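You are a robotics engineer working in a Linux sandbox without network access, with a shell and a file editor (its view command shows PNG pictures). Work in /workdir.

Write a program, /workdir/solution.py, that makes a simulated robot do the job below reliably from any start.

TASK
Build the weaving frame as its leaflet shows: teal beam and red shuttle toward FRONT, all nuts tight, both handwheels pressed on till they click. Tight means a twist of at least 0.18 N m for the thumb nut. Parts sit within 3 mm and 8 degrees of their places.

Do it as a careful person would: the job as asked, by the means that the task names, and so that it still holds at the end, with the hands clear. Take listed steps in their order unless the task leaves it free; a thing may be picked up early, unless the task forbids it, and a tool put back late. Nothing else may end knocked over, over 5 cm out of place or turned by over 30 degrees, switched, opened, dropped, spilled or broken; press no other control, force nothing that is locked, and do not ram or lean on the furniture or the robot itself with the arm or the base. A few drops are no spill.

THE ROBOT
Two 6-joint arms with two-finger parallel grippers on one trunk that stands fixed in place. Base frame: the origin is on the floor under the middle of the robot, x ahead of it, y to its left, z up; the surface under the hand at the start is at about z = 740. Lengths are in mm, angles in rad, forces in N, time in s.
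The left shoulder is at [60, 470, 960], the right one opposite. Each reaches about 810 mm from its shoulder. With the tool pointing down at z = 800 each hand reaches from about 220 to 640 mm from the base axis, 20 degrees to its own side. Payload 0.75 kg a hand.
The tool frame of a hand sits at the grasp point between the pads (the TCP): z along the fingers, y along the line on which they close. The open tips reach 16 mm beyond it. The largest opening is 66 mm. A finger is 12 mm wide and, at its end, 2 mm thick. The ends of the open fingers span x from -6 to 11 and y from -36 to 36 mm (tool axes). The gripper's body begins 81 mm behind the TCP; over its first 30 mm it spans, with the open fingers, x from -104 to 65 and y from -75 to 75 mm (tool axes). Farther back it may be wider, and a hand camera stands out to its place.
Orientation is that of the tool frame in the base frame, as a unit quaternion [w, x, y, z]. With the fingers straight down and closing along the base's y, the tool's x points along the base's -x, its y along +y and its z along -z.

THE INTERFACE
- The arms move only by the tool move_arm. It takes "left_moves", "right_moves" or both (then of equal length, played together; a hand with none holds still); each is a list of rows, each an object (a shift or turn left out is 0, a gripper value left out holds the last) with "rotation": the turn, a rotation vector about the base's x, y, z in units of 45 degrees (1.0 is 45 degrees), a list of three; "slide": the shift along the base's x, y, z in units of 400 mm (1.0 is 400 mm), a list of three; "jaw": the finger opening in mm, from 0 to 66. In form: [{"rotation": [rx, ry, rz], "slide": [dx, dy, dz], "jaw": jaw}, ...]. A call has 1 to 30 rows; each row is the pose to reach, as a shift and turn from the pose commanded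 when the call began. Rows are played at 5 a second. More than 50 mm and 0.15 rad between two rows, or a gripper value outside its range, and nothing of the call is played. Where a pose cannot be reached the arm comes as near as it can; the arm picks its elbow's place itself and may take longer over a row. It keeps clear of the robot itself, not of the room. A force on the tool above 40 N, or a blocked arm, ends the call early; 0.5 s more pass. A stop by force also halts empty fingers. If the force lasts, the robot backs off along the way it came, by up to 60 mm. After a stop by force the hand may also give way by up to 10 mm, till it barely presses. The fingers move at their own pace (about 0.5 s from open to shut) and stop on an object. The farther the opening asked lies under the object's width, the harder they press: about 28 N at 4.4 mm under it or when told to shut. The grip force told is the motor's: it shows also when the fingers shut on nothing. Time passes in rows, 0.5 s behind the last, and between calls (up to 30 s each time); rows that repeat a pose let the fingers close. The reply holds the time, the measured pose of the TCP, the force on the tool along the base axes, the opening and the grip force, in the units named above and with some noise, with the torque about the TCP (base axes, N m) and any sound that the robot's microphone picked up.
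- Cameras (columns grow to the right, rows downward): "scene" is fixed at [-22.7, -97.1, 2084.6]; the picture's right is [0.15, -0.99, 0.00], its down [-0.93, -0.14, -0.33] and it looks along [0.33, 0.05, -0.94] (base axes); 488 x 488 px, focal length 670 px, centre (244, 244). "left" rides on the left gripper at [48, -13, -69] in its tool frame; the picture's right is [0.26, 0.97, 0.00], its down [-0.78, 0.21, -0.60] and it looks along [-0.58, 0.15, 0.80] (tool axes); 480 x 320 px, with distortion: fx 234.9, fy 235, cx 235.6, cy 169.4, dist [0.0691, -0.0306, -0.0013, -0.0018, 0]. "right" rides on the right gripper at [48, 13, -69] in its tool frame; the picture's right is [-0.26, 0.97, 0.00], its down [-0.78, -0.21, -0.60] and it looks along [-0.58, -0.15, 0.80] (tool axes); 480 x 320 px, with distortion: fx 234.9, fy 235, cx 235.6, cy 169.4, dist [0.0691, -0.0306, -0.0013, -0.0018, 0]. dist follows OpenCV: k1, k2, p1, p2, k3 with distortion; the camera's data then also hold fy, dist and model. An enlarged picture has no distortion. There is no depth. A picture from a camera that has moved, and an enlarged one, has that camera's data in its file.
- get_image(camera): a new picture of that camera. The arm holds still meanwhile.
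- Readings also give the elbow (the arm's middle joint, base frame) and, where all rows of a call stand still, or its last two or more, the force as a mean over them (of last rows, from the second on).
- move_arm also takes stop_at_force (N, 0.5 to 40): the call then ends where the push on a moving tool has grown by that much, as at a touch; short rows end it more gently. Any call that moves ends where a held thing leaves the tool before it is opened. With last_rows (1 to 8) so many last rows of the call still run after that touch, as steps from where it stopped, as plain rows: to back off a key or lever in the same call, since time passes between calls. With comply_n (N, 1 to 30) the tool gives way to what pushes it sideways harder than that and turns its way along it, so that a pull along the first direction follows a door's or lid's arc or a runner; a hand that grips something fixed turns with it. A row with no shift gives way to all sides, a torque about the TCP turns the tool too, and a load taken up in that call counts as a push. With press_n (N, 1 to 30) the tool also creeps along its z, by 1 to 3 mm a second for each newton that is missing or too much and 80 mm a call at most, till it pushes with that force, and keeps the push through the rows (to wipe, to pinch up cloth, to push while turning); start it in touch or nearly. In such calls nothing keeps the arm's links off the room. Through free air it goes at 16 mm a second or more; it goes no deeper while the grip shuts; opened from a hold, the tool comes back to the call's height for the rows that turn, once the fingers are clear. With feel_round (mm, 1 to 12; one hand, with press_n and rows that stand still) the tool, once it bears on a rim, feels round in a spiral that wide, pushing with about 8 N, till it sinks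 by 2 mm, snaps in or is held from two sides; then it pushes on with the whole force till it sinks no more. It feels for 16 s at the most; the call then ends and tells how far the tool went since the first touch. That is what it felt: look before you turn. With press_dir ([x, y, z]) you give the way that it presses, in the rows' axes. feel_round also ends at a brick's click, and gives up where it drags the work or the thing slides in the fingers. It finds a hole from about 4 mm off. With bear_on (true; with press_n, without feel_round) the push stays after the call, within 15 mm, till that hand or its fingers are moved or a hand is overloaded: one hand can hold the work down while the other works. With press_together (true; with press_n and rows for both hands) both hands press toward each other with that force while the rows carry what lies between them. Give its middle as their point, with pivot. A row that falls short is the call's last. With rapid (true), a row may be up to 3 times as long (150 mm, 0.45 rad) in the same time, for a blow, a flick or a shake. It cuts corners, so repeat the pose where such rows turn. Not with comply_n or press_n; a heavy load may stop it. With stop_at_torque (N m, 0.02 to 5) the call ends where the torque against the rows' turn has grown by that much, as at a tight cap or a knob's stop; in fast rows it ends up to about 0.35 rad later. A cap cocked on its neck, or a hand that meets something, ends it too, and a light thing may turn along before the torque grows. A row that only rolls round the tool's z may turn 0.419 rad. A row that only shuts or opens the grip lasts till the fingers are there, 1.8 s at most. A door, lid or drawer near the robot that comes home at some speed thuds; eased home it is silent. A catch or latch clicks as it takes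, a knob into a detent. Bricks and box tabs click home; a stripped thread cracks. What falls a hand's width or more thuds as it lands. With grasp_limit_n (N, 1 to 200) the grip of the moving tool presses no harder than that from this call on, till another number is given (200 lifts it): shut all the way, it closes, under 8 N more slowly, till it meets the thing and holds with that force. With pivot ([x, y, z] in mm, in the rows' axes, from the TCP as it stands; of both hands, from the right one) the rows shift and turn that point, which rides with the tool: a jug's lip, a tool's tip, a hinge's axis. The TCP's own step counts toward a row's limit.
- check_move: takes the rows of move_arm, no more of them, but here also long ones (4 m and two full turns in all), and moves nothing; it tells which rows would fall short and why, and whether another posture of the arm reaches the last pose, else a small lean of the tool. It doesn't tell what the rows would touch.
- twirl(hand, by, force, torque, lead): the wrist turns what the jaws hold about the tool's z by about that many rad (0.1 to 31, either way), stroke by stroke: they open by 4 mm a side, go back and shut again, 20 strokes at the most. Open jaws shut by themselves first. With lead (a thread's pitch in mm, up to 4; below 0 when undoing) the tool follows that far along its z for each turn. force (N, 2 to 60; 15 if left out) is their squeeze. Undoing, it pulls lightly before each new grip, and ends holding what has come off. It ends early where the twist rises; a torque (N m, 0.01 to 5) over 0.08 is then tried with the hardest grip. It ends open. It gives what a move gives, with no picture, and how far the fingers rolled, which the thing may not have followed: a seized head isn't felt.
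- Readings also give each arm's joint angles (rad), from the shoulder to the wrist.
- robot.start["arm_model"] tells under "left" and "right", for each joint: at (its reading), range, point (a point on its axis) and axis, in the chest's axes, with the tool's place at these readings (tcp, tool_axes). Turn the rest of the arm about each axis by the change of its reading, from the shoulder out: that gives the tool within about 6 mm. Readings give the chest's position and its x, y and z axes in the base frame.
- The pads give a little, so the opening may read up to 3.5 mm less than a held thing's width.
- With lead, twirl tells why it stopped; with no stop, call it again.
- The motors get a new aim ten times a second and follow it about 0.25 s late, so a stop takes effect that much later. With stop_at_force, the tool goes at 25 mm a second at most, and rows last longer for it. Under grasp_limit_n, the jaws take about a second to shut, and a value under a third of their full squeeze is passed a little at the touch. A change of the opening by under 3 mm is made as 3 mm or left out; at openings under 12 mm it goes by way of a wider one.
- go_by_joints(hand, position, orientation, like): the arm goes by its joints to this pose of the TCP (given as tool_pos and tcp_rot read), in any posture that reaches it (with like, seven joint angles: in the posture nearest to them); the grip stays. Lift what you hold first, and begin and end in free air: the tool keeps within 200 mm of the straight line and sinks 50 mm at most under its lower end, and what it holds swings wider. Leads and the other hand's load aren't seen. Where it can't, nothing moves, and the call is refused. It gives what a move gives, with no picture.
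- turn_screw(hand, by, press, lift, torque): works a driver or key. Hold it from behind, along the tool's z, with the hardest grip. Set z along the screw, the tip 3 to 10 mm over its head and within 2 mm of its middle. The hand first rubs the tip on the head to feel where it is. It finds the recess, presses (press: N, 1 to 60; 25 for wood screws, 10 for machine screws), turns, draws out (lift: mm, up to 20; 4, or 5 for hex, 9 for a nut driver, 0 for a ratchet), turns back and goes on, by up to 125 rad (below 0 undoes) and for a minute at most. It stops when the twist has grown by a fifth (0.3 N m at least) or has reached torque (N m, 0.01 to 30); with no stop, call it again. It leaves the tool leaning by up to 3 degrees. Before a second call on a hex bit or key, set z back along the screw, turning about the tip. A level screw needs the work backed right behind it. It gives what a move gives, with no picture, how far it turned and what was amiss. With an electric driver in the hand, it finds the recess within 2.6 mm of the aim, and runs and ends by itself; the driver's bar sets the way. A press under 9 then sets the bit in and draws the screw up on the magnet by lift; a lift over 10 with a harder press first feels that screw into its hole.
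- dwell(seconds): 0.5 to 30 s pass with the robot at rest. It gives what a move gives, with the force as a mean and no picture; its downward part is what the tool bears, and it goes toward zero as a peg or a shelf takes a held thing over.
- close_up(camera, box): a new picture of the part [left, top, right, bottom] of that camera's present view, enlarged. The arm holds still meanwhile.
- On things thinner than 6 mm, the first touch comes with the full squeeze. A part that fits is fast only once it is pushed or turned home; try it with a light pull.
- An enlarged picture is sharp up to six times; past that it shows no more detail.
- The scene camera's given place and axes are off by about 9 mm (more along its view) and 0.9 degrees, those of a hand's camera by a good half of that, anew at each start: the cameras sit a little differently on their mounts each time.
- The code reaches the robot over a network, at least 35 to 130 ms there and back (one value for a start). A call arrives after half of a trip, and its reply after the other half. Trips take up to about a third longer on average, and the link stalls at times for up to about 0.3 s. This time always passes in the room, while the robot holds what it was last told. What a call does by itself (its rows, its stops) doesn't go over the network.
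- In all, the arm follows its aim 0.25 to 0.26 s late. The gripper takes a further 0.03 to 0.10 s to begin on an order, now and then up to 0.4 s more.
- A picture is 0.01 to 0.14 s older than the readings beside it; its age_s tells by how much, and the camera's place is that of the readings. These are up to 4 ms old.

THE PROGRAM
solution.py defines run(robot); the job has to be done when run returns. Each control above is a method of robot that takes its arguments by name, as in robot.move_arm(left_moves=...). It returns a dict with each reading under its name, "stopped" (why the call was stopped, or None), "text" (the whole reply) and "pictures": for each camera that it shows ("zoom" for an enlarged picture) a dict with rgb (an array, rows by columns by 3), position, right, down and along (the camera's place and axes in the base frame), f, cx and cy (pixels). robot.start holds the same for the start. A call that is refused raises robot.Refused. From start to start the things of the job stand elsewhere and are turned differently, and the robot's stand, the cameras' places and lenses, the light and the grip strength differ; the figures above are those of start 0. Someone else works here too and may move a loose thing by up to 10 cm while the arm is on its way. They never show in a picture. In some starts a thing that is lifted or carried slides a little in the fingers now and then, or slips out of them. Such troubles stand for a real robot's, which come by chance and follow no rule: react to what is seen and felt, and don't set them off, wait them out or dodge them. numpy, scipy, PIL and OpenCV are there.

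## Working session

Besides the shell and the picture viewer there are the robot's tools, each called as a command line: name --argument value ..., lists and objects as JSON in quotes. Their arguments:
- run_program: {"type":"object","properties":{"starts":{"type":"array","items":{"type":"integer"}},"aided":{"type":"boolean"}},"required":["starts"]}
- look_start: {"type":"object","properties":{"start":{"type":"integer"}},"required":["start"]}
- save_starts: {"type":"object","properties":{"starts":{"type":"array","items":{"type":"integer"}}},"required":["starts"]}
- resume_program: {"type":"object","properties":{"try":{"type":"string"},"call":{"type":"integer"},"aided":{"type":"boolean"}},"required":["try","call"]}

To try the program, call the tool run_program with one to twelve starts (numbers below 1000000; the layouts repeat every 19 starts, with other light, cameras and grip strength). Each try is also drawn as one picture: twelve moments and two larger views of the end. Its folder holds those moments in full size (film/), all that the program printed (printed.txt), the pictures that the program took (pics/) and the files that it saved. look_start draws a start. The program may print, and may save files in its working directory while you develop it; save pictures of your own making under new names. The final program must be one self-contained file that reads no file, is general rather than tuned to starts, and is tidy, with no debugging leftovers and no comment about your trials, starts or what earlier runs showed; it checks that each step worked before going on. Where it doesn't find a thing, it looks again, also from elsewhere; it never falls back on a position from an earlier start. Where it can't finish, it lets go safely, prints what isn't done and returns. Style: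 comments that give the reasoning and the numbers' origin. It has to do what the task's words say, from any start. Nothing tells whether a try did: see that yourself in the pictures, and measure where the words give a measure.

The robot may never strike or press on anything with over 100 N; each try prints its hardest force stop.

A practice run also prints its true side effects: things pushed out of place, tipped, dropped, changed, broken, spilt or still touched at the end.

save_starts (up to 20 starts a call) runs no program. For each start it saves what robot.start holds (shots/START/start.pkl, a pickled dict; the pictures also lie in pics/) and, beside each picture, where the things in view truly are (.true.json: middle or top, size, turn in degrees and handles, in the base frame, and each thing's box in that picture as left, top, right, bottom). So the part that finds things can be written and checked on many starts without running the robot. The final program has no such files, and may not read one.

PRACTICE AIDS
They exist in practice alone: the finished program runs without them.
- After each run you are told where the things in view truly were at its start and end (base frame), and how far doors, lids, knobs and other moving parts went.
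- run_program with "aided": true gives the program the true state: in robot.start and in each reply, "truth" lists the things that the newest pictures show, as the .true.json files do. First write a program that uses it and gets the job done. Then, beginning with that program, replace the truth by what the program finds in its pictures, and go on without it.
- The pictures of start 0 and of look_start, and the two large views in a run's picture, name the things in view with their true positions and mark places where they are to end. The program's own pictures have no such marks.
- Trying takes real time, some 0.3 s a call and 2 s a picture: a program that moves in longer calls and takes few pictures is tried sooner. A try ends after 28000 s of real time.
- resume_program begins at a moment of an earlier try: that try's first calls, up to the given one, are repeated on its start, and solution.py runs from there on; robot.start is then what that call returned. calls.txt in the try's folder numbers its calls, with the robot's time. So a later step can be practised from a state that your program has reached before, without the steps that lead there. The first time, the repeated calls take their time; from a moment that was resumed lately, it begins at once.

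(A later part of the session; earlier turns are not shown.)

```bash
cd /workdir; cat src/k_handling.py
```

```text
# ======================================================================================
# Taking parts, setting them down and putting them in.
# ======================================================================================

SURE = 0.75  # the agreement from which a fit needs no second thoughts
BEARING = 7.0  # N upward; in free air the reading stays within 4 N
# The heights over its seat at which a part can catch on the frame: on the studs' tips, on
# the sides' tops with its shoulders, and on the rims of its slots.
CATCHES = {"side": (66,), "teal beam": (27, 20), "cream beam": (27, 20), "cap": (21, 6),
           "nut": (9,), "heddle": (34, 27), "shuttle": (20, 12), "shed stick": (20, 12)}
SLATS = ("heddle", "shuttle", "shed stick")


def apart(shape, A, B):
    """How far any corner of a shape's box moves from one pose to the other."""
    corners = list(itertools.product(*zip(shape.low, shape.high)))
    return np.linalg.norm(carry(A, corners) - carry(B, corners), axis=1).max()


def doubt_at_rest(part, mm=2.0):
    """The longer a lying part is, the less it can be tilted from how it was last seen."""
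    half, axes = (part.shape.high - part.shape.low) / 2, part.T[:3, :3]
    tilts = mm * np.minimum(1.5 * DEG, 0.6 / np.hypot(np.roll(half, 1), np.roll(half, 2)))
    spread = doubt_of(mm, mm / 2, 0, mm)
    spread[3:, 3:] += axes * tilts ** 2 @ axes.T
    return spread


def twin_like(name, T, like):
    """Of the poses that are the same as T for that part, the one nearest to another."""
    twins = GRASPS[name].twins if name in GRASPS else [pose()]
    if len(twins) > 2:  # round
        axis = unit(turn_of(twins[1]))
        return T @ spin(axis, turn_of(inverse(T) @ like) @ axis)
    return min(T @ twins, key=lambda twin: size_of(gap(twin, like))[1])


class Handling(Bench):
    def __init__(self, robot):
        super().__init__(robot)
        self.seats = [Seat(step, *seat) for step, seats in enumerate(STEPS) for seat in seats]
        self.rng = np.random.default_rng(0)
        self.grudges = collections.Counter()  # added costs of the grasps that have failed

    @property
    def frame(self):
        return [self.base] + [seat.part for seat in self.seats if seat.part is not None]

    @property
    def loose(self):
        return [part for part in self.parts[1:] if part.seat is None]

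    def haunts(self, name):
        """A part that is lost may have stayed at a seat to which it was brought."""
        return super().haunts(name) + [self.base.T @ shift(y=-6 * (name == "wheel")) @ seat.last_held
                                       for seat in self.seats
                                       if seat.name == name and seat.tried and seat.part is None]

    def at_seat(self, part, seat):
        """Whether a part sits in a seat; a nut may be anywhere on its stud, a wheel on its stub."""
        off = (inverse(self.base.T @ seat.T) @ part.world)[:3, 3]
        play = {"nut": EZ * np.clip(off[2], 0, 9), "wheel": EY * np.clip(off[1], -13, 0)}
        place = self.base.T @ pose(play.get(part.name, 0 * EZ)) @ seat.T
        return apart(part.shape, part.world, twin_like(part.name, place, part.world)) < 4

    def put_in(self, part, seat):
        part.seat, seat.part, seat.done = seat, part, part.name != "nut"
        if seat.done:
            part.T = twin_like(part.name, self.base.T @ seat.T, part.T)

    def measure(self, group, views, spread, tries=12, stray=2.0, enough=ENOUGH):
        """Fits a group of things in the views; if they show poorly, then also from other poses
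        that stray so many times as far as the spread. Returns whether they showed."""
        start = [thing.world for thing in group]
        best, poses = 0, start
        for k in range(tries + 1):
            wide = spread * stray ** 2 if k else spread
            off = self.rng.multivariate_normal(np.zeros(6), wide) * min(k, 0.5 + k / 8)
            motion = nudge(start[0], off) @ inverse(start[0])
            found, _, merit = fit(group, views, self.things, wide, (6.0, 3.0, 1.5),
                                  [motion @ T for T in start], start=start[0])
            if merit > best + 0.04 * (k > 0):
                best, poses = merit, found
            if best > SURE - 0.02 * k:
                break
        log('  measure', group[0].name, len(group), 'tries', k, best, gap(start[0], poses[0]) * [1, 1, 1, 1e3, 1e3, 1e3])  #DEV
        if best > enough:
            poses[0] = twin_like(group[0].name, poses[0], start[0]) if len(group) == 1 else poses[0]
            for thing, T in zip(group, poses):
                thing.T = T if thing.holder is None else inverse(thing.holder.tool) @ T
        return best > enough

    def measure_load(self, arm, views, tries=12, stray=2.0):
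        """A held part may slide between the fingers and swing about their closing line."""
        part, axes = arm.load, arm.tool[:3, :3]
        lever = part.world[:3, 3] - carry(arm.tool, PINCH)
        slopes = np.block([[axes, np.cross(axes.T, lever).T], [np.zeros((3, 3)), axes]])
        # A nut's tilt hardly shows, and its weight has no lever to swing it.
        swings = np.array([0.5, 0.7, 1.0] if part.name == "nut" else [1.5, 3.0, 1.0]) * DEG
        spread = slopes @ np.diag(np.r_[1.5, 0.5, 1.5, swings] ** 2) @ slopes.T
        if not self.measure([part], views, spread, tries, stray):
            raise Trouble(f"the {part.name} does not show in the hand", part)
        part.grasp, twin = GRASPS[part.name].nearest(inverse(part.T), part.grasp)
        part.T = part.T @ twin

    def measure_frame(self, view):
        """From close by, many of the frame's edges are wood on wood and do not show."""
        return self.measure(self.frame, [view], doubt_of(0.7, 0.15, 0.04, 0.3), 0, enough=0.4)

    def find_frame(self, arm):
        """Steps back for a view of the whole frame."""
        for heading in (None, 45, -45):
            view = self.view_of(arm, self.base.middle, 240, heading)
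            if view is not None and self.measure(self.frame, [view], doubt_of(2, 0.15, 0.04, 1), 40, 4):
                return
        raise Trouble("the frame is not where it was", self.base)

    def check_mat(self, view):
        """Someone else may have put a part where the mat is taken to be bare."""
        taken = cv2.dilate(np.uint8(covered(view, view.stage(self.things))), np.ones((15, 15))) > 0
        odd = covered(view, [(Thing("mat's top", MAT_TOP), pose())]) & ~taken & ~view.blue
        spots = on_level(view, np.argwhere(cv2.erode(np.uint8(odd), np.ones((7, 7))))[:, ::-1], 0.0)
        area = (view.depth(spots) ** 2).sum() / view.f ** 2
        log('  odd', area)  #DEV
        if area > 200:  # mm², two fifths of a nut
            raise Trouble("something unknown lies on the mat", place=np.median(spots, 0))

    def reach_for(self, arm, thing, grasp):
        """Brings the open fingers down round a thing that was just measured."""
        goal = thing.T @ grasp
        arm.line(backed_off(goal, 25), backed_off(goal, 9), pace=14)
        for off in (5, 1, 0, 0):
            if off or size_of(gap(arm.tool, goal) * (1, 1, 1, 0, 0, 0))[0] > 1.2:
                arm.steer(backed_off(goal, off), PINCH)
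        miss = (inverse(goal) @ arm.tool @ pose(PINCH))[:3, 3] - PINCH
        log('  reached', miss)  #DEV
        if np.linalg.norm(miss) > 3.5:
            raise Trouble(f"the fingers did not get round the {thing.name}", thing)

    def take(self, move):
        arm, part = move.arm, move.part
        self.rest(arm.other)
        part.T = planned = part.T @ move.twin
        opening = squeeze((part.T @ move.grasp)[None], move.width, self.heights([part]))[1][0]
        self.travel(arm, arm.model.joints(backed_off(part.T @ move.grasp, HOVER)), opening)
        view = arm.look()
        if not self.measure([part], [view], doubt_at_rest(part)):
            raise Trouble(f"the {part.name} is not where it was", part)
        self.check_mat(view)
        if apart(part.shape, planned, part.T) > 6:
            raise Trouble(f"the {part.name} lies otherwise than planned for")
        self.reach_for(arm, part, move.grasp)
        lying = inverse(arm.tool) @ part.T @ move.grasp @ pose(PINCH)
        arm.grip(0)
        log('  gripped', arm.opening, move.width)  #DEV
        # The tips may come down on the shuttle's yarn, which is 4.5 mm thicker than its wood.
        if not -4.5 < arm.opening - move.width < 3 + 3 * (part.name == "shuttle"):
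            raise Trouble(f"the fingers shut to {arm.opening} mm on the {part.name}", part)
        # The fingers bring the part into their middle and square to their faces.
        held = nudge(pose(PINCH), gap(pose(PINCH), lying) * (1, 0, 1, 0, 1, 0))
        part.T, part.holder, arm.load = held @ inverse(move.grasp @ pose(PINCH)), arm, part
        part.grasp = move.number
        if not (part.name == "wheel" and move.seat is not None and self.at_seat(part, move.seat)):
            arm.line(shift(z=35) @ arm.tool, pace=12)
            self.measure_load(arm, [arm.look()])

    def release(self, arm, opening):
        part = arm.load
        if part is not None:
            part.T, part.holder, arm.load = part.world, None, None
        arm.grip(max(opening, arm.opening + 4.5))

    def let_go(self, arm, opening):
        self.release(arm, opening)
        arm.line(backed_off(arm.tool, 12), backed_off(arm.tool, HOVER), pace=12)

    def best_twin(self, arm, goal):
        """The twin of a goal that suits the load as it lies in the hand, and the opening with
        which to let go there."""
        part, grasps = arm.load, GRASPS[arm.load.name]
        goals, heights = goal @ grasps.twins, self.heights()
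        tools = goals @ inverse(part.T)
        for judged in (tools, goals @ grasps.poses[part.grasp]):
            cost, openings = squeeze(judged, grasps.widths[part.grasp], heights)
            cost += strain(arm, judged) + 0.1 * np.abs(arm.model.joints(tools) - arm.q).max(1)
            cost[~bearable(arm, tools, heights)] = np.inf
            if part.name == "nut":  # the first stroke has to be long enough to start the thread
                cost -= 0.3 * arm.side * arm.model.joints(tools)[:, 5]
            if np.isfinite(cost.min()):
                return goals[cost.argmin()], openings[cost.argmin()]
        raise Trouble(f"as it lies in the hand, the {part.name} cannot be set down as planned")

    def lower(self, arm, goal, point, end, stride=2.5):
        """Steers the load down till a point of it is at that height over its goal, or till it
        bears on something. Returns the height at which it stays."""
        at, target = carry(arm.load.T, point), carry(goal, point)
        off = carry(arm.tool, at) - target
        owed = 0.0  # how far the arm has fallen behind; friction alone accounts for up to 8 mm
        for _ in range(60):
            if off[2] < end + 0.5 or owed > 11 or arm.force[2] > BEARING:
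                break
            step = min(stride / max(np.linalg.norm(off[:2]), 1), off[2] - end + 0.7)
            arm.steer(shift(z=off[2] - step) @ goal @ inverse(arm.load.T), at)
            before, off = off, carry(arm.tool, at) - target
            owed = max(owed + 0.8 * step - (before - off)[2], 0)
        log('  lowered', off[2], 'of', end, 'owed', owed, gap(arm.load.world, goal) * [1, 1, 1, 1e3, 1e3, 1e3], arm.force)  #DEV
        return off[2]

    def park(self, move):
        arm, part = move.arm, move.part
        goal, opening = self.best_twin(arm, move.goal)
        self.travel(arm, arm.model.joints(shift(z=30) @ goal @ inverse(part.T)))
        view = arm.look()
        self.measure_load(arm, [view])
        self.check_mat(view)
        goal = twin_like(part.name, goal, part.world)
        arm.line(shift(z=4) @ goal @ inverse(part.T), pace=12)
        self.lower(arm, goal, part.shape.middle, 0.5)
        self.let_go(arm, opening)
        part.T = lay(part.name, part.T, self.heights([part]))
        if not self.measure([part], [arm.look()], doubt_at_rest(part, 2.5)):
            raise Trouble(f"the {part.name} is not where it was set down", part)

    def watch(self, arm):
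        """A hand's camera sees a slat that it holds only edge-on, so the other one comes to
        look at it from the side. Returns whether it could."""
        other, T = arm.other, arm.load.world
        target = carry(T, (0, 0, 0)) - 15 * EZ
        q, poses = (np.concatenate(v) for v in zip(*[self.outlooks(other, target, far)[:2]
                                                     for far in (190, 230, 280)]))
        cameras = (poses @ other.model.mount())[:, :3, 3]
        sight = unit(target - cameras) @ T[:3, :3]
        cost = (np.linalg.norm(target - cameras, axis=1) / 150 + 0.15 * np.abs(q - other.q).max(1)
                + 4 * np.linalg.norm(np.abs(sight) - (0.62, 0.35, 0.7), axis=1))
        cost[other.off_other_arm(q) < 130] = np.inf
        best = np.argsort(cost)[:min(np.isfinite(cost).sum(), 150)]
        best = best[self.heights().clear(poses[best], other.outline(), 12.0)]
        best = best[other.off_other(poses[best], other.outline()) > 60]
        log('  watch', len(best), cost[best[:1]], sight[best[:1]])  #DEV
        if len(best):
            self.travel(other, q[best[0]], WIDEST)
        return len(best) > 0

    def measure_both(self, arm, watched):
        """Measures the frame and the load over it. Returns whether the frame showed."""
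        views = [arm.other.look()] if watched else []
        views.append(arm.look())
        shows = [self.measure_frame(view) for view in views]
        if watched and all(shows):
            # The cameras differ by half a millimetre; the frame brings them to agree.
            seen = fit(self.frame, views[:1], self.things, doubt_of(0.7, 0.3, 0.04, 0.3), (3.0, 1.5))
            views[0].T = self.base.T @ inverse(seen[0][0]) @ views[0].T
        self.measure_load(arm, views)
        return any(shows)

    def insert(self, move):
        """Lowers the load into its seat, peck by peck if it catches. Returns the opening with
        which to let go, and the arm that has the better view of it."""
        arm, part, seat = move.arm, move.part, move.seat
        catches, floor = CATCHES[part.name], LET_GO.get(part.name, 0)
        goal, opening = self.best_twin(arm, self.base.T @ seat.last_held)
        place = shift(z=-floor) @ inverse(self.base.T) @ goal
        over = shift(z=catches[0] + 20) @ place @ inverse(part.T)
        self.travel(arm, arm.model.joints(self.base.T @ over))
        watched, stalled = False, False
        for peck in range(14):
            if peck == (0 if part.name in SLATS else 4):
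                watched = self.watch(arm)
            # The hand and its load may hide nearly all of the frame.
            if not self.measure_both(arm, watched) and peck == 0:
                self.find_frame(arm)
                self.travel(arm, arm.model.joints(self.base.T @ over))
                watched = watched and self.watch(arm)
                self.measure_both(arm, watched)
            goal = twin_like(part.name, self.base.T @ place, part.world)
            height = part.world[2, 3] - goal[2, 3]
            tilted = apart(part.shape, part.world, shift(z=height) @ goal) > 3
            log('  peck', peck, 'height', height, tilted, gap(part.world, goal) * [1, 1, 1, 1e3, 1e3, 1e3])  #DEV
            if height < floor + 1.5 and not tilted:
                break
            goal = nudge(goal, self.rng.normal(0, 0.12 * min(peck, 5), 6) * (1, 1, 0, 0, 0, 0.008))
            tool, depth = goal @ inverse(part.T), max(catches[-1] - 5, floor)
            if peck == 0 or tilted:
                arm.line(shift(z=max(height, catches[0] + 12)) @ tool, shift(z=catches[0] + 7) @ tool, pace=12)
            elif stalled:
                arm.steer(shift(z=height + 5) @ tool, part.T[:3, 3], rise=True)
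            if peck and not tilted and height < catches[-1] - 3:  # it is seen to be in
                depth = floor
                if height > floor + 10:
                    arm.line(shift(z=floor + 4) @ tool, pace=8)
            stalled = self.lower(arm, goal, np.zeros(3), depth if depth > floor + 3 else floor, 2.0) > depth + 1.5
        else:
            raise Trouble(f"the {part.name} does not go in")
        return opening, arm.other if watched else arm

    def confirm(self, arm, part, seat):
        """Looks whether a part that was let go sits in its seat, from elsewhere if need be."""
        for heading in (None, 60, -60, 0):
            view = arm.look() if heading is None else self.look_at(part.middle, 150, heading)
            if view is None:
                continue
            self.measure_frame(view)
            part.T = goal = twin_like(part.name, self.base.T @ seat.T, part.T)
            shows = self.measure([part], [view], doubt_at_rest(part, 1.2) + doubt_of(0, 1.3, 0, 0))
            log('  SEATED?', part.name, shows, apart(part.shape, part.T, goal), gap(goal, part.T) * [1, 1, 1, 1e3, 1e3, 1e3])  #DEV
            if shows and apart(part.shape, part.T, goal) < 4:
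                return self.put_in(part, seat)
        raise Trouble(f"the {part.name} does not sit in its place", part)
```

```bash
cd /workdir; cat src/m_dragging.py src/n_job.py
```

```text
# ======================================================================================
# Sliding the frame. Some seats lie beyond either arm, the far nuts nearly always, so a
# hand takes the frame by a side and draws it over the mat. Here places on the mat are
# complex numbers, and a pose is a place and a heading of length one.
# ======================================================================================

HANDLES = [-98.0, -46.5, -15.5, 15.5, 46.5, 98.0]  # places along a side
GYRATION = 125.0  # the lever of the base's friction against turning
GRIP_LEVER = 40.0  # the grip holds 0.6 N m and the frame drags with 9 N; two thirds are used
STRIDE, STRIDES = 10.0, 14
LEAD = 25.0  # the arm is soft: its aim has to be so far ahead before the frame follows
WRIST_REACH = 588.0  # from the shoulder, with the elbow still well bent
FOOTPRINT = np.array([115 + 86j, -115 + 86j, -115 - 97j, 115 - 97j])  # the wheels included
# What a seat that comes within reach is worth, and what it costs to get there.
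SEAT_WORTH, DRAG_COST, BLOCKER_COST = 3.5, 2.0, 2.5


def planar(points):
    return points[..., 0] + 1j * points[..., 1]


def spatial(places):
    return np.stack([places.real, places.imag, 0 * places.real], -1)


def drag_path(handle, way, share):
    """The base's poses, from its own frame, as a handle draws it with its middle going one
    way and the grip bearing that share of its torque: friction's limit is an ellipsoid."""
    rate = 0.0
    for _ in range(4):
        torque = share * GRIP_LEVER * np.hypot(1, GYRATION * rate)
        rate = ((handle.conjugate() * way).imag + torque) / GYRATION ** 2 + 1e-9
    headings = np.exp(1j * rate * STRIDE * np.arange(STRIDES + 1) / abs(way + 1j * rate * handle))
    return way * (headings - 1) / (1j * rate), headings


class Stand:
    """A pose of the frame, the drags that lead to it and the loose parts that are in their way."""

    def __init__(self, place, heading, legs, blockers):
        self.place, self.heading, self.legs, self.blockers = place, heading, legs, blockers
        self.T = flat(place.real, place.imag, 0, np.angle(heading))
        self.score = self.serves = None


class DragPlanner:
    def __init__(self, bench):
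        self.bench, self.to_base = bench, inverse(bench.base.T)
        self.shoulders = np.array([carry(arm.model.stand(), SHOULDER * (1, arm.side, 1))
                                   for arm in bench.arms])
        self.bare = bench.heights(bench.parts)
        self.framed = bench.heights(bench.loose)
        self.movable = [part for part in bench.loose if part.holder is None and part.name in PARKING
                        and part not in bench.aboard]
        fixed = [carry(t.T, s.corners) for t in bench.things for s in t.shape.solids[t.name == "mat":]
                 if t.name == "mat" or t in bench.loose and t.holder is None and t.name not in PARKING]
        outlines = [np.concatenate(fixed)] + [carry(p.T, SKINS[p.name]) for p in self.movable]
        # Each obstacle is a few points, marked with a bit: the first for all that is fixed.
        self.points, self.bits = [], []
        for bit, outline in [(1, c) for c in fixed] + [(2 << k, c) for k, c in enumerate(outlines[1:])]:
            box_corners = cv2.boxPoints(cv2.minAreaRect(outline[:, :2].astype(np.float32)))
            ring = planar(np.r_[box_corners, box_corners[:1]])
            for a, b in zip(ring, ring[1:]):
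                some = np.linspace(a, b, 2 + int(abs(b - a) / (400 if bit == 1 else 25)))[1:]
                self.points += list(some)
                self.bits += [bit] * len(some)
        self.points, self.bits = np.array(self.points), np.array(self.bits)
        self._list_drags()
        self.seats = [(seat, self._ways_to(seat)) for seat in bench.seats if seat.part is None]

    def wrists(self, tools):
        """For tool poses in the room: the wrists' places on the base, and how far over the
        mat from a shoulder they may be."""
        points = backed_off(tools, HOVER)[:, :3, 3] - HAND * tools[:, :3, 2]
        rise = points[:, 2] - self.shoulders[0, 2]
        return planar(carry(self.to_base, points)), np.sqrt(WRIST_REACH ** 2 - rise ** 2)

    def _list_drags(self):
        self.handles, paths, wrists, reaches, spots = [], [], [], [], []
        for side in (part for part in self.bench.frame if part.name == "side"):
            heights = self.bench.heights(self.bench.loose + [side])
            for x in HANDLES:
                tools = side.T @ np.array([g[0] for g in grasps_at((x, 0, 33), EY, 20, ASLANT)])
                cost, openings = squeeze(tools, 20, heights)
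                wrist, reach = self.wrists(tools)
                reach[np.isinf(cost)] = 0
                for angle, share in itertools.product(range(0, 360, 30), (-1, 0, 1)):
                    self.handles.append((self.to_base @ tools, cost, openings))
                    spots.append(planar(carry(self.to_base @ side.T, (x, 0, 0))))
                    paths.append(drag_path(spots[-1], np.exp(1j * angle * DEG), share))
                    wrists.append(wrist[::2])
                    reaches.append(np.maximum(reach[::2], reach[1::2]))
        self.paths, self.grips, self.reaches = np.array(paths), np.array(wrists), np.array(reaches)
        self.spots = np.array(spots)

    def _ways_to(self, seat):
        """For each arm: the wrist's places, reaches and costs with which it can serve a seat."""
        bench, grasps = self.bench, GRASPS[seat.name]
        stance = bench.base.T @ seat.last_held
        tools = stance @ grasps.twins @ grasps.poses[:, None]
        setting = holds(None, seat.name, [stance], self.framed, seat.grasps)[0]
        setting += 1.5 * (1 + tools[..., 2, 2])
        parts = [part for part in bench.loose if part.name == seat.name]
        ways = []
        for arm in bench.arms:
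            taking = np.full(len(tools), MOVE_COST if seat.name in PARKING else np.inf)
            for part in parts:
                if part.holder is None:
                    taking = np.minimum(taking, holds(arm, seat.name, [part.T], self.bare)[0].min(1))
                elif part.holder is arm:
                    taking[part.grasp] = 0
            cost = (setting + taking[:, None]).ravel()
            order = np.argsort(cost)[:np.isfinite(cost).sum()]
            wrist, reach = self.wrists(tools.reshape(-1, 4, 4)[order])
            _, first = np.unique(np.round(wrist / 20), return_index=True)
            ways.append((wrist[first], reach[first], cost[order][first]))
        return ways

    def judge(self, places, headings):
        """For poses of the frame: the worth of the seats that can be served there, in their
        order, less a little for how far off the next is; and whether any can be served."""
        worth, count = np.zeros((2, len(places)))
        going = np.ones(len(places), bool)
        shoulders = (planar(self.shoulders)[:, None] - places) / headings
        for _, group in itertools.groupby(self.seats, lambda pair: pair[0].step):
            shorts = []
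            for seat, ways in group:
                gain, short = np.zeros(len(places)), np.full(len(places), 400.0)
                for own, other, (wrist, reach, cost) in zip(shoulders, shoulders[::-1], ways):
                    beyond = np.abs(own[:, None] - wrist) - reach
                    if seat.name == "wheel":  # the other hand, leaning, reaches 100 mm farther
                        spot = 15.5 * np.sign(seat.T[0, 3]) + STUD_Y * 1j
                        beyond = np.maximum(beyond, np.abs(other - spot)[:, None] - WRIST_REACH - 70)
                    gains = np.maximum(SEAT_WORTH - cost + beyond.clip(-30) / -60, 0.5) * (beyond < 0)
                    gain = np.maximum(gain, gains.max(1, initial=0))
                    short = np.minimum(short, beyond.min(1, initial=400))
                worth += gain * going
                count += (short < 0) * going
                shorts.append(np.maximum(short, 0))
            worth -= np.sum(shorts, 0) / 50 * going
            going &= np.max(shorts, 0) == 0
        return worth, count > 0

    def hits(self, places, headings, margin):
        """The bits of the obstacles that the frame comes that near to, at each pose."""
        low, high = FOOTPRINT[2] - margin * (1 + 1j), FOOTPRINT[0] + margin * (1 + 1j)
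        points = (self.points - places[..., None]) * headings[..., None].conj()
        inside = ((points.real > low.real) & (points.real < high.real)
                  & (points.imag > low.imag) & (points.imag < high.imag))
        corners = spatial(places[..., None] + headings[..., None] * FOOTPRINT)
        studs = spatial(places[..., None] + headings[..., None] * planar(np.array(CORNERS)))
        barred = ((self.bare.under(corners, margin) > margin / 2 + 1).any(-1)
                  | (np.abs(studs[..., :2]) > MAT_HALF + 12 - margin).any((-1, -2)))
        return np.bitwise_or.reduce(self.bits * inside, -1) | barred

    def follow_on(self, stand):
        """The poses that one more drag leads to: places, headings, blockers, drags, strides."""
        places = stand.place + stand.heading * self.paths[:, 0]
        headings = stand.heading * self.paths[:, 1]
        able = np.zeros(places.shape, bool)
        for arm, shoulder in zip(self.bench.arms, planar(self.shoulders)):
            apart_ = np.abs(((shoulder - places) / headings)[..., None] - self.grips[:, None])
            within = np.logical_and.accumulate(apart_ < self.reaches[:, None], 1).any(2)
            able |= within & (arm.load is None)
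        # With the tool upright, the plate keeps a hand's aim some 235 mm ahead of the robot.
        hands = places + headings * self.spots[:, None]
        aims = spatial(hands + LEAD / STRIDE * np.diff(hands, prepend=hands[:, :1]))
        able &= carry(inverse(self.bench.arms[0].model.stand()), aims)[..., 0] > 235
        # A frame that stands close to something may be drawn away from it.
        bits = np.ones(places.shape, int)
        for strides, margin in ((slice(1, 3), 2.0), (slice(3, None), 12.0)):
            some = able[:, strides]
            bits[:, strides][some] = self.hits(places[:, strides][some], headings[:, strides][some], margin)
        bits[:, 0] = stand.blockers
        bits = np.bitwise_or.accumulate(bits, 1)
        drags, strides = np.nonzero((bits & 1 == 0) & (np.arange(STRIDES + 1) > 2))
        return places[drags, strides], headings[drags, strides], bits[drags, strides], drags, strides

    def stands(self, depth=5, width=30):
        """Poses worth going to, best first, from a beam search over drags."""
        base = self.bench.base.T
        front = [Stand(planar(base[:3, 3]), np.exp(1j * yaw_of(base)), [], 0)]
        worth, serves = self.judge(np.array([front[0].place]), np.array([front[0].heading]))
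        front[0].score, front[0].serves = worth[0], serves[0]
        found = list(front)
        for level in range(1, depth + 1) if len(self.paths) else ():
            ends = [self.follow_on(stand) for stand in front]
            if not ends:
                break
            parents = np.repeat(np.arange(len(front)), [len(end[0]) for end in ends])
            places, headings, bits, drags, strides = (np.concatenate(c) for c in zip(*ends))
            cost = DRAG_COST * level + 0.02 * strides + BLOCKER_COST * sum(
                bits >> k & 1 for k in range(1, len(self.movable) + 1))
            order = thinned(places, headings, cost, 8.0)
            worth, serves = self.judge(places[order], headings[order])
            score, before, front = worth - cost[order], front, []
            picks = thinned(places[order], headings[order], -score, 25.0)[:width]
            for k, value, good in zip(order[picks], score[picks], serves[picks]):
                parent = before[parents[k]]
                front.append(Stand(places[k], headings[k],
                                   parent.legs + [(parent, drags[k], strides[k])], bits[k]))
                front[-1].score, front[-1].serves = value, good
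            found += front
        return sorted((stand for stand in found if stand.serves), key=lambda stand: -stand.score)

    def track(self, leg):
        """The base's poses along a drag."""
        stand, drag, strides = leg
        return stand.T @ np.array([flat(p.real, p.imag, 0, np.angle(h))
                                   for p, h in self.paths[drag].T[:strides + 1]])

    def grip_for(self, leg, heights):
        """The best arm, grasp (in the base's frame) and opening for a drag, or None."""
        track, (grasps, price, openings) = self.track(leg), self.handles[leg[1]]
        tools = track[:, None] @ grasps
        led = tools[-1:].copy()
        led[..., :3, 3] += LEAD / STRIDE * (tools[-1] - tools[-2])[:, :3, 3]
        tools = np.r_[tools, led].reshape(-1, 4, 4)
        clear = heights.clear(tools, np.r_[BODY_SKIN, finger_points(38)], 6.0)
        clear[-len(grasps):] = True
        choices = []
        for arm in (arm for arm in self.bench.arms if arm.load is None):
            cost = np.where(clear, strain(arm, tools), np.inf).reshape(-1, len(grasps)).max(0) + price
            rolls = arm.model.joints(tools)[:, 5].reshape(-1, len(grasps))
            cost[np.ptp(rolls, axis=0) > np.pi] = np.inf
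            choices += [(cost.min(), arm, grasps[cost.argmin()], openings[cost.argmin()])]
        best = min(choices, key=lambda choice: choice[0])
        return best[1:] if np.isfinite(best[0]) else None


def thinned(places, headings, cost, cell):
    """The cheapest pose in each cell of so many mm, cheapest first."""
    order = np.argsort(cost)
    cells = np.rint(np.c_[places.real, places.imag, 120 * np.angle(headings)][order] / cell)
    return order[np.sort(np.unique(cells @ (1e6, 1e3, 1), return_index=True)[1])]


class Dragging(Fastening):
    @property
    def aboard(self):
        """The loose parts that lie on the base, and go where it goes."""
        return [part for part in self.loose if part.holder is None and part.T is not None
                and (np.abs(carry(inverse(self.base.T), part.middle)[:2]) < (115, 86)).all()]

    def put_frame(self, T):
        motion = T @ inverse(self.base.T)
        for part in self.frame + self.aboard:
            part.T = motion @ part.T

    def drag(self, arm, grasp, opening, track):
        """Takes the frame by a side and draws it along a track of poses."""
        self.rest(arm.other)
        self.travel(arm, arm.model.joints(backed_off(self.base.T @ grasp, HOVER)), opening)
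        if not self.measure_frame(arm.look()):
            raise Trouble("the frame is not where it was", self.base)
        self.reach_for(arm, self.base, grasp)
        arm.grip(0)
        width = arm.opening
        if abs(width - 19.5) > 3:
            raise Trouble(f"the fingers shut to {width} mm on the frame", self.base)

        def hand():
            """The fingertips' place and the heading of their closing line."""
            return flat(*carry(arm.tool, PINCH), np.arctan2(arm.tool[1, 1], arm.tool[0, 1]))

        held = inverse(self.base.T) @ hand()
        marks = track @ held
        for _ in range(len(marks) + 12):
            # The aim is led on by whatever is missing to the next mark.
            misses = gap(hand(), marks)
            nearest = np.linalg.norm(misses[:, :2], axis=1).argmin()
            step = misses[min(nearest + 1, len(marks) - 1)] * (1, 1, 0, 0, 0, 1)
            pried = arm.opening > width + 2 or np.linalg.norm(arm.force) > 28
            log('   drag', nearest, step[[0, 1, 5]] * [1, 1, 1e3], arm.force, arm.torque[2], arm.opening)  #DEV
            if pried or np.linalg.norm(step[:2]) < 3:
                break
            step[2] = np.clip(0.4 * arm.force[2] - 0.4, -2, 2)  # neither lift it nor press it down
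            tool = inverse(arm.bias) @ nudge(hand(), 0.9 * step) @ inverse(hand()) @ arm.tool
            change = arm.model.joints(tool) - arm.q
            if arm.spare(arm.aim + change) < -0.02 or arm.jog(change, 2)["stopped"]:
                break
        arm.ease()
        T = hand() @ inverse(held)
        self.put_frame(flat(*T[:2, 3], 0, yaw_of(T)))
        log('  dragged', gap(track[-1], self.base.T)[[0, 1, 5]] * [1, 1, 1e3])  #DEV
        self.let_go(arm, opening)
        self.measure(self.frame, [arm.look()], doubt_of(2, 0.15, 0.04, 2))
        self.find_frame(arm)
        log('  measured', gap(track[-1], self.base.T)[[0, 1, 5]] * [1, 1, 1e3])  #DEV

# ======================================================================================
# The job: the leaflet's steps in their order, and carrying on when one goes wrong.
# ======================================================================================

class Job(Dragging):
    @property
    def due(self):
        """The seats of the present step that are not done."""
        waiting = [seat for seat in self.seats if not seat.done]
        return [seat for seat in waiting if seat.step == waiting[0].step]

    def best_move(self, relays):
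        """The cheapest move toward a due seat, or None. A part in the hand comes first, and
        parts near the frame are used up early, since they hem it in."""
        held = [part for part in self.loose if part.holder is not None]
        moves, places = [], {}
        for part in held or self.loose:
            seats = [seat for seat in self.due if seat.name == part.name and seat.part is None]
            seats = [seat for seat in seats if self.at_seat(part, seat)] or seats
            if not seats:
                continue
            if relays and part.name not in places:
                places[part.name] = parking_places(part.name, self.heights(), self.base.T, self.rng, 40)
            move = plan_move(self, part, seats, *places.get(part.name, ()))
            moves += [move] * bool(np.isfinite(move.cost))
        return min(moves, default=None, key=lambda move: move.cost + np.linalg.norm(
            move.part.middle - self.base.middle) / 400)

    def clearing_move(self, part, tracks=()):
        """The cheapest move that parks a part away from the frame's tracks, or None."""
        swept = [(self.base.shape, T) for track in tracks for T in track]
        places, prices = parking_places(part.name, self.heights([part], swept), self.base.T, self.rng, 60)
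        if not places:
            return None
        prices += [max(280 - abs(T[1, 3]), 0) / 100 for T in places]
        move = plan_move(self, part, [], places, prices)
        return move if np.isfinite(move.cost) else None

    def carry_out(self, move):
        arm, part, seat = move.arm, move.part, move.seat
        log('MOVE', part.name, arm.name, move.cost, 'to', seat.T[:2, 3] if seat else move.goal[:3, 3], 'lean', move.grasp[:3, 2])  #DEV
        self.grudges[part, arm, move.number] += 0.5  # should the move fail, another is tried
        if part.holder is None:
            self.take(move)
        if seat is not None:
            seat.tried = True
        if seat is None:
            self.park(move)
        elif part.name == "wheel":
            self.push_on(move)
        elif part.name == "nut":
            self.insert(move)
            self.start_nut(arm, seat)
        else:
            opening, witness = self.insert(move)
            self.let_go(arm, opening)
            self.confirm(witness, part, seat)
        self.grudges[part, arm, move.number] -= 0.5

    def serves_at(self, stand, blockers):
        """Whether a due seat can be served with the frame there and those parts out of the way."""
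        kept = [part.T for part in self.parts]
        self.put_frame(stand.T)
        for part in blockers:
            part.T = kept[self.parts.index(part)] if part.T is None else self.spare_pose(part)
        serves = bool(self.best_move(False) or self.best_move(True))
        for part, T in zip(self.parts, kept):
            part.T = T
        return serves

    def spare_pose(self, part):
        """A stand-in for the place where a part will be parked: by the nearer front corner."""
        return shift(*(np.array([-120, np.copysign(320, part.middle[1])]) - part.middle[:2])) @ part.T

    def make_way(self):
        """No part can go straight to its seat: relays one, clears the way or drags the frame."""
        planner = DragPlanner(self)
        for stand in planner.stands()[:40]:
            blockers = [part for k, part in enumerate(planner.movable) if stand.blockers & 2 << k]
            if not stand.legs:
                move = self.best_move(True)
                if move is not None:
                    return self.carry_out(move)
                continue
            heights = self.heights(self.frame + self.aboard + blockers)
            grips = [planner.grip_for(leg, heights) for leg in stand.legs]
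            if None in grips or not self.serves_at(stand, blockers):
                continue
            tracks = [planner.track(leg) for leg in stand.legs]
            log('PLAN', [(round(t[-1, 0, 3]), round(t[-1, 1, 3]), round(yaw_of(t[-1]) / DEG)) for t in tracks], [p.name for p in blockers], stand.score)  #DEV
            if not blockers:
                return self.drag(*grips[0], tracks[0])
            move = self.clearing_move(blockers[0], tracks)
            if move is not None:
                return self.carry_out(move)
        raise Trouble(f"no way to bring the {self.due[0].name} to its place")

    def advance(self):
        for seat in self.due:
            if seat.part is not None:
                return self.tighten(seat)
        move = self.best_move(False)
        return self.make_way() if move is None else self.carry_out(move)

    def withdraw(self, arm):
        """Frees a hand that is down among the parts, and takes it up. Returns the place
        where it lost its load, if it did."""
        arm.ease()
        arm.relax()
        part, place = arm.load, None
        if part is not None and arm.opening < GRASPS[part.name].widths[part.grasp] - 4.5:
            place = part.middle * (1, 1, 0)
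            part.T = part.holder = arm.load = None
        for k in range(3):
            if self.heights().clear(arm.tool[None], arm.outline(), 12.0)[0]:
                break
            if arm.load is None and k == 0:
                arm.grip(arm.opening + 8)
            arm.home_in(backed_off(arm.tool, HOVER), 8, 2)
        return place

    def relocate_frame(self):
        view = self.look_at(self.base.middle, 260)
        if view is not None and self.measure(self.frame, [view], doubt_of(2, 0.15, 0.04, 1), 40, 4):
            return
        members, last = self.frame + self.aboard, self.base.T
        kept = [part.T for part in members]
        for part in members:
            part.T = None
        try:
            self.find_all([self.base], [view] * (view is not None), last[:3, 3])
        finally:
            found = last if self.base.T is None else self.base.T
            for part, T in zip(members, kept):
                part.T = found @ inverse(last) @ T

    def take_stock(self, place, suspect=None):
        """Looks whether the parts round a place are where they were. Returns the view."""
        view = self.look_at(place, 210)
        for part in self.parts[1:]:
            doubted = part is suspect or part.seat is None and part.T is not None and (
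                np.linalg.norm((part.middle - place)[:2]) < 130)
            if not doubted or part.holder is not None:
                continue
            if view is not None and self.measure([part], [view], doubt_at_rest(part), 6):
                continue
            close = self.look_at(part.middle, 170, 45)
            if close is None or not self.measure([part], [close], doubt_of(2, 2, 4, 4), 30, 3):
                self.unseat(part)
                part.T = None
        return view

    def unseat(self, part):
        if part.seat is not None:
            part.seat.part, part.seat.done, part.seat = None, False, None

    def recover(self, trouble):
        """Gets the hands clear and brings what is known of the bench up to date."""
        place, suspect = trouble.place, trouble.suspect
        for arm in sorted(self.arms, key=lambda arm: arm.load is None):
            lost = self.withdraw(arm)
            place = place if lost is None else lost
        self.relocate_frame()
        if suspect is not None and suspect.T is not None and suspect is not self.base:
            if suspect.holder is None:
                place = suspect.middle
            else:
                self.find_load(suspect.holder)
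        view = None if place is None else self.take_stock(place, suspect)
        self.find_all(self.parts, [view] * (view is not None), place)
        for part, seat in itertools.product(self.loose, self.due):
            # A wheel counts only once it has been heard to click.
            if (part.name == seat.name != "wheel" and part.holder is None and seat.part is None
                    and self.at_seat(part, seat)):
                self.put_in(part, seat)

    def find_load(self, arm):
        """A part that has swung far in the fingers is looked for by the other hand's camera."""
        self.rest(arm)
        self.measure_load(arm, [arm.look()], 80, 5)

    def inspect(self):
        """A last look at every part in its seat."""
        views = [self.look_at(self.base.middle + EZ * 30, 220, heading) for heading in (-50, 50)]
        for view in views:
            if view is not None:
                self.measure_frame(view)
        return True

    def build(self):
        """Returns whether the frame was finished."""
        trouble, failures = None, 0
        for _ in range(150):
            try:
                if trouble is not None:
                    self.recover(trouble)
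                    trouble = None
                checkpoint(self)  #DEV
                if self.due:
                    self.advance()
                elif self.inspect():
                    return True
            except Trouble as error:
                print(error)
                log('TROUBLE', str(error))  #DEV
                checkpoint(self)  #DEV
                trouble, failures = error, failures + 1
                if failures > MAX_FAILURES:
                    break
        return False


MAX_FAILURES = 1
```

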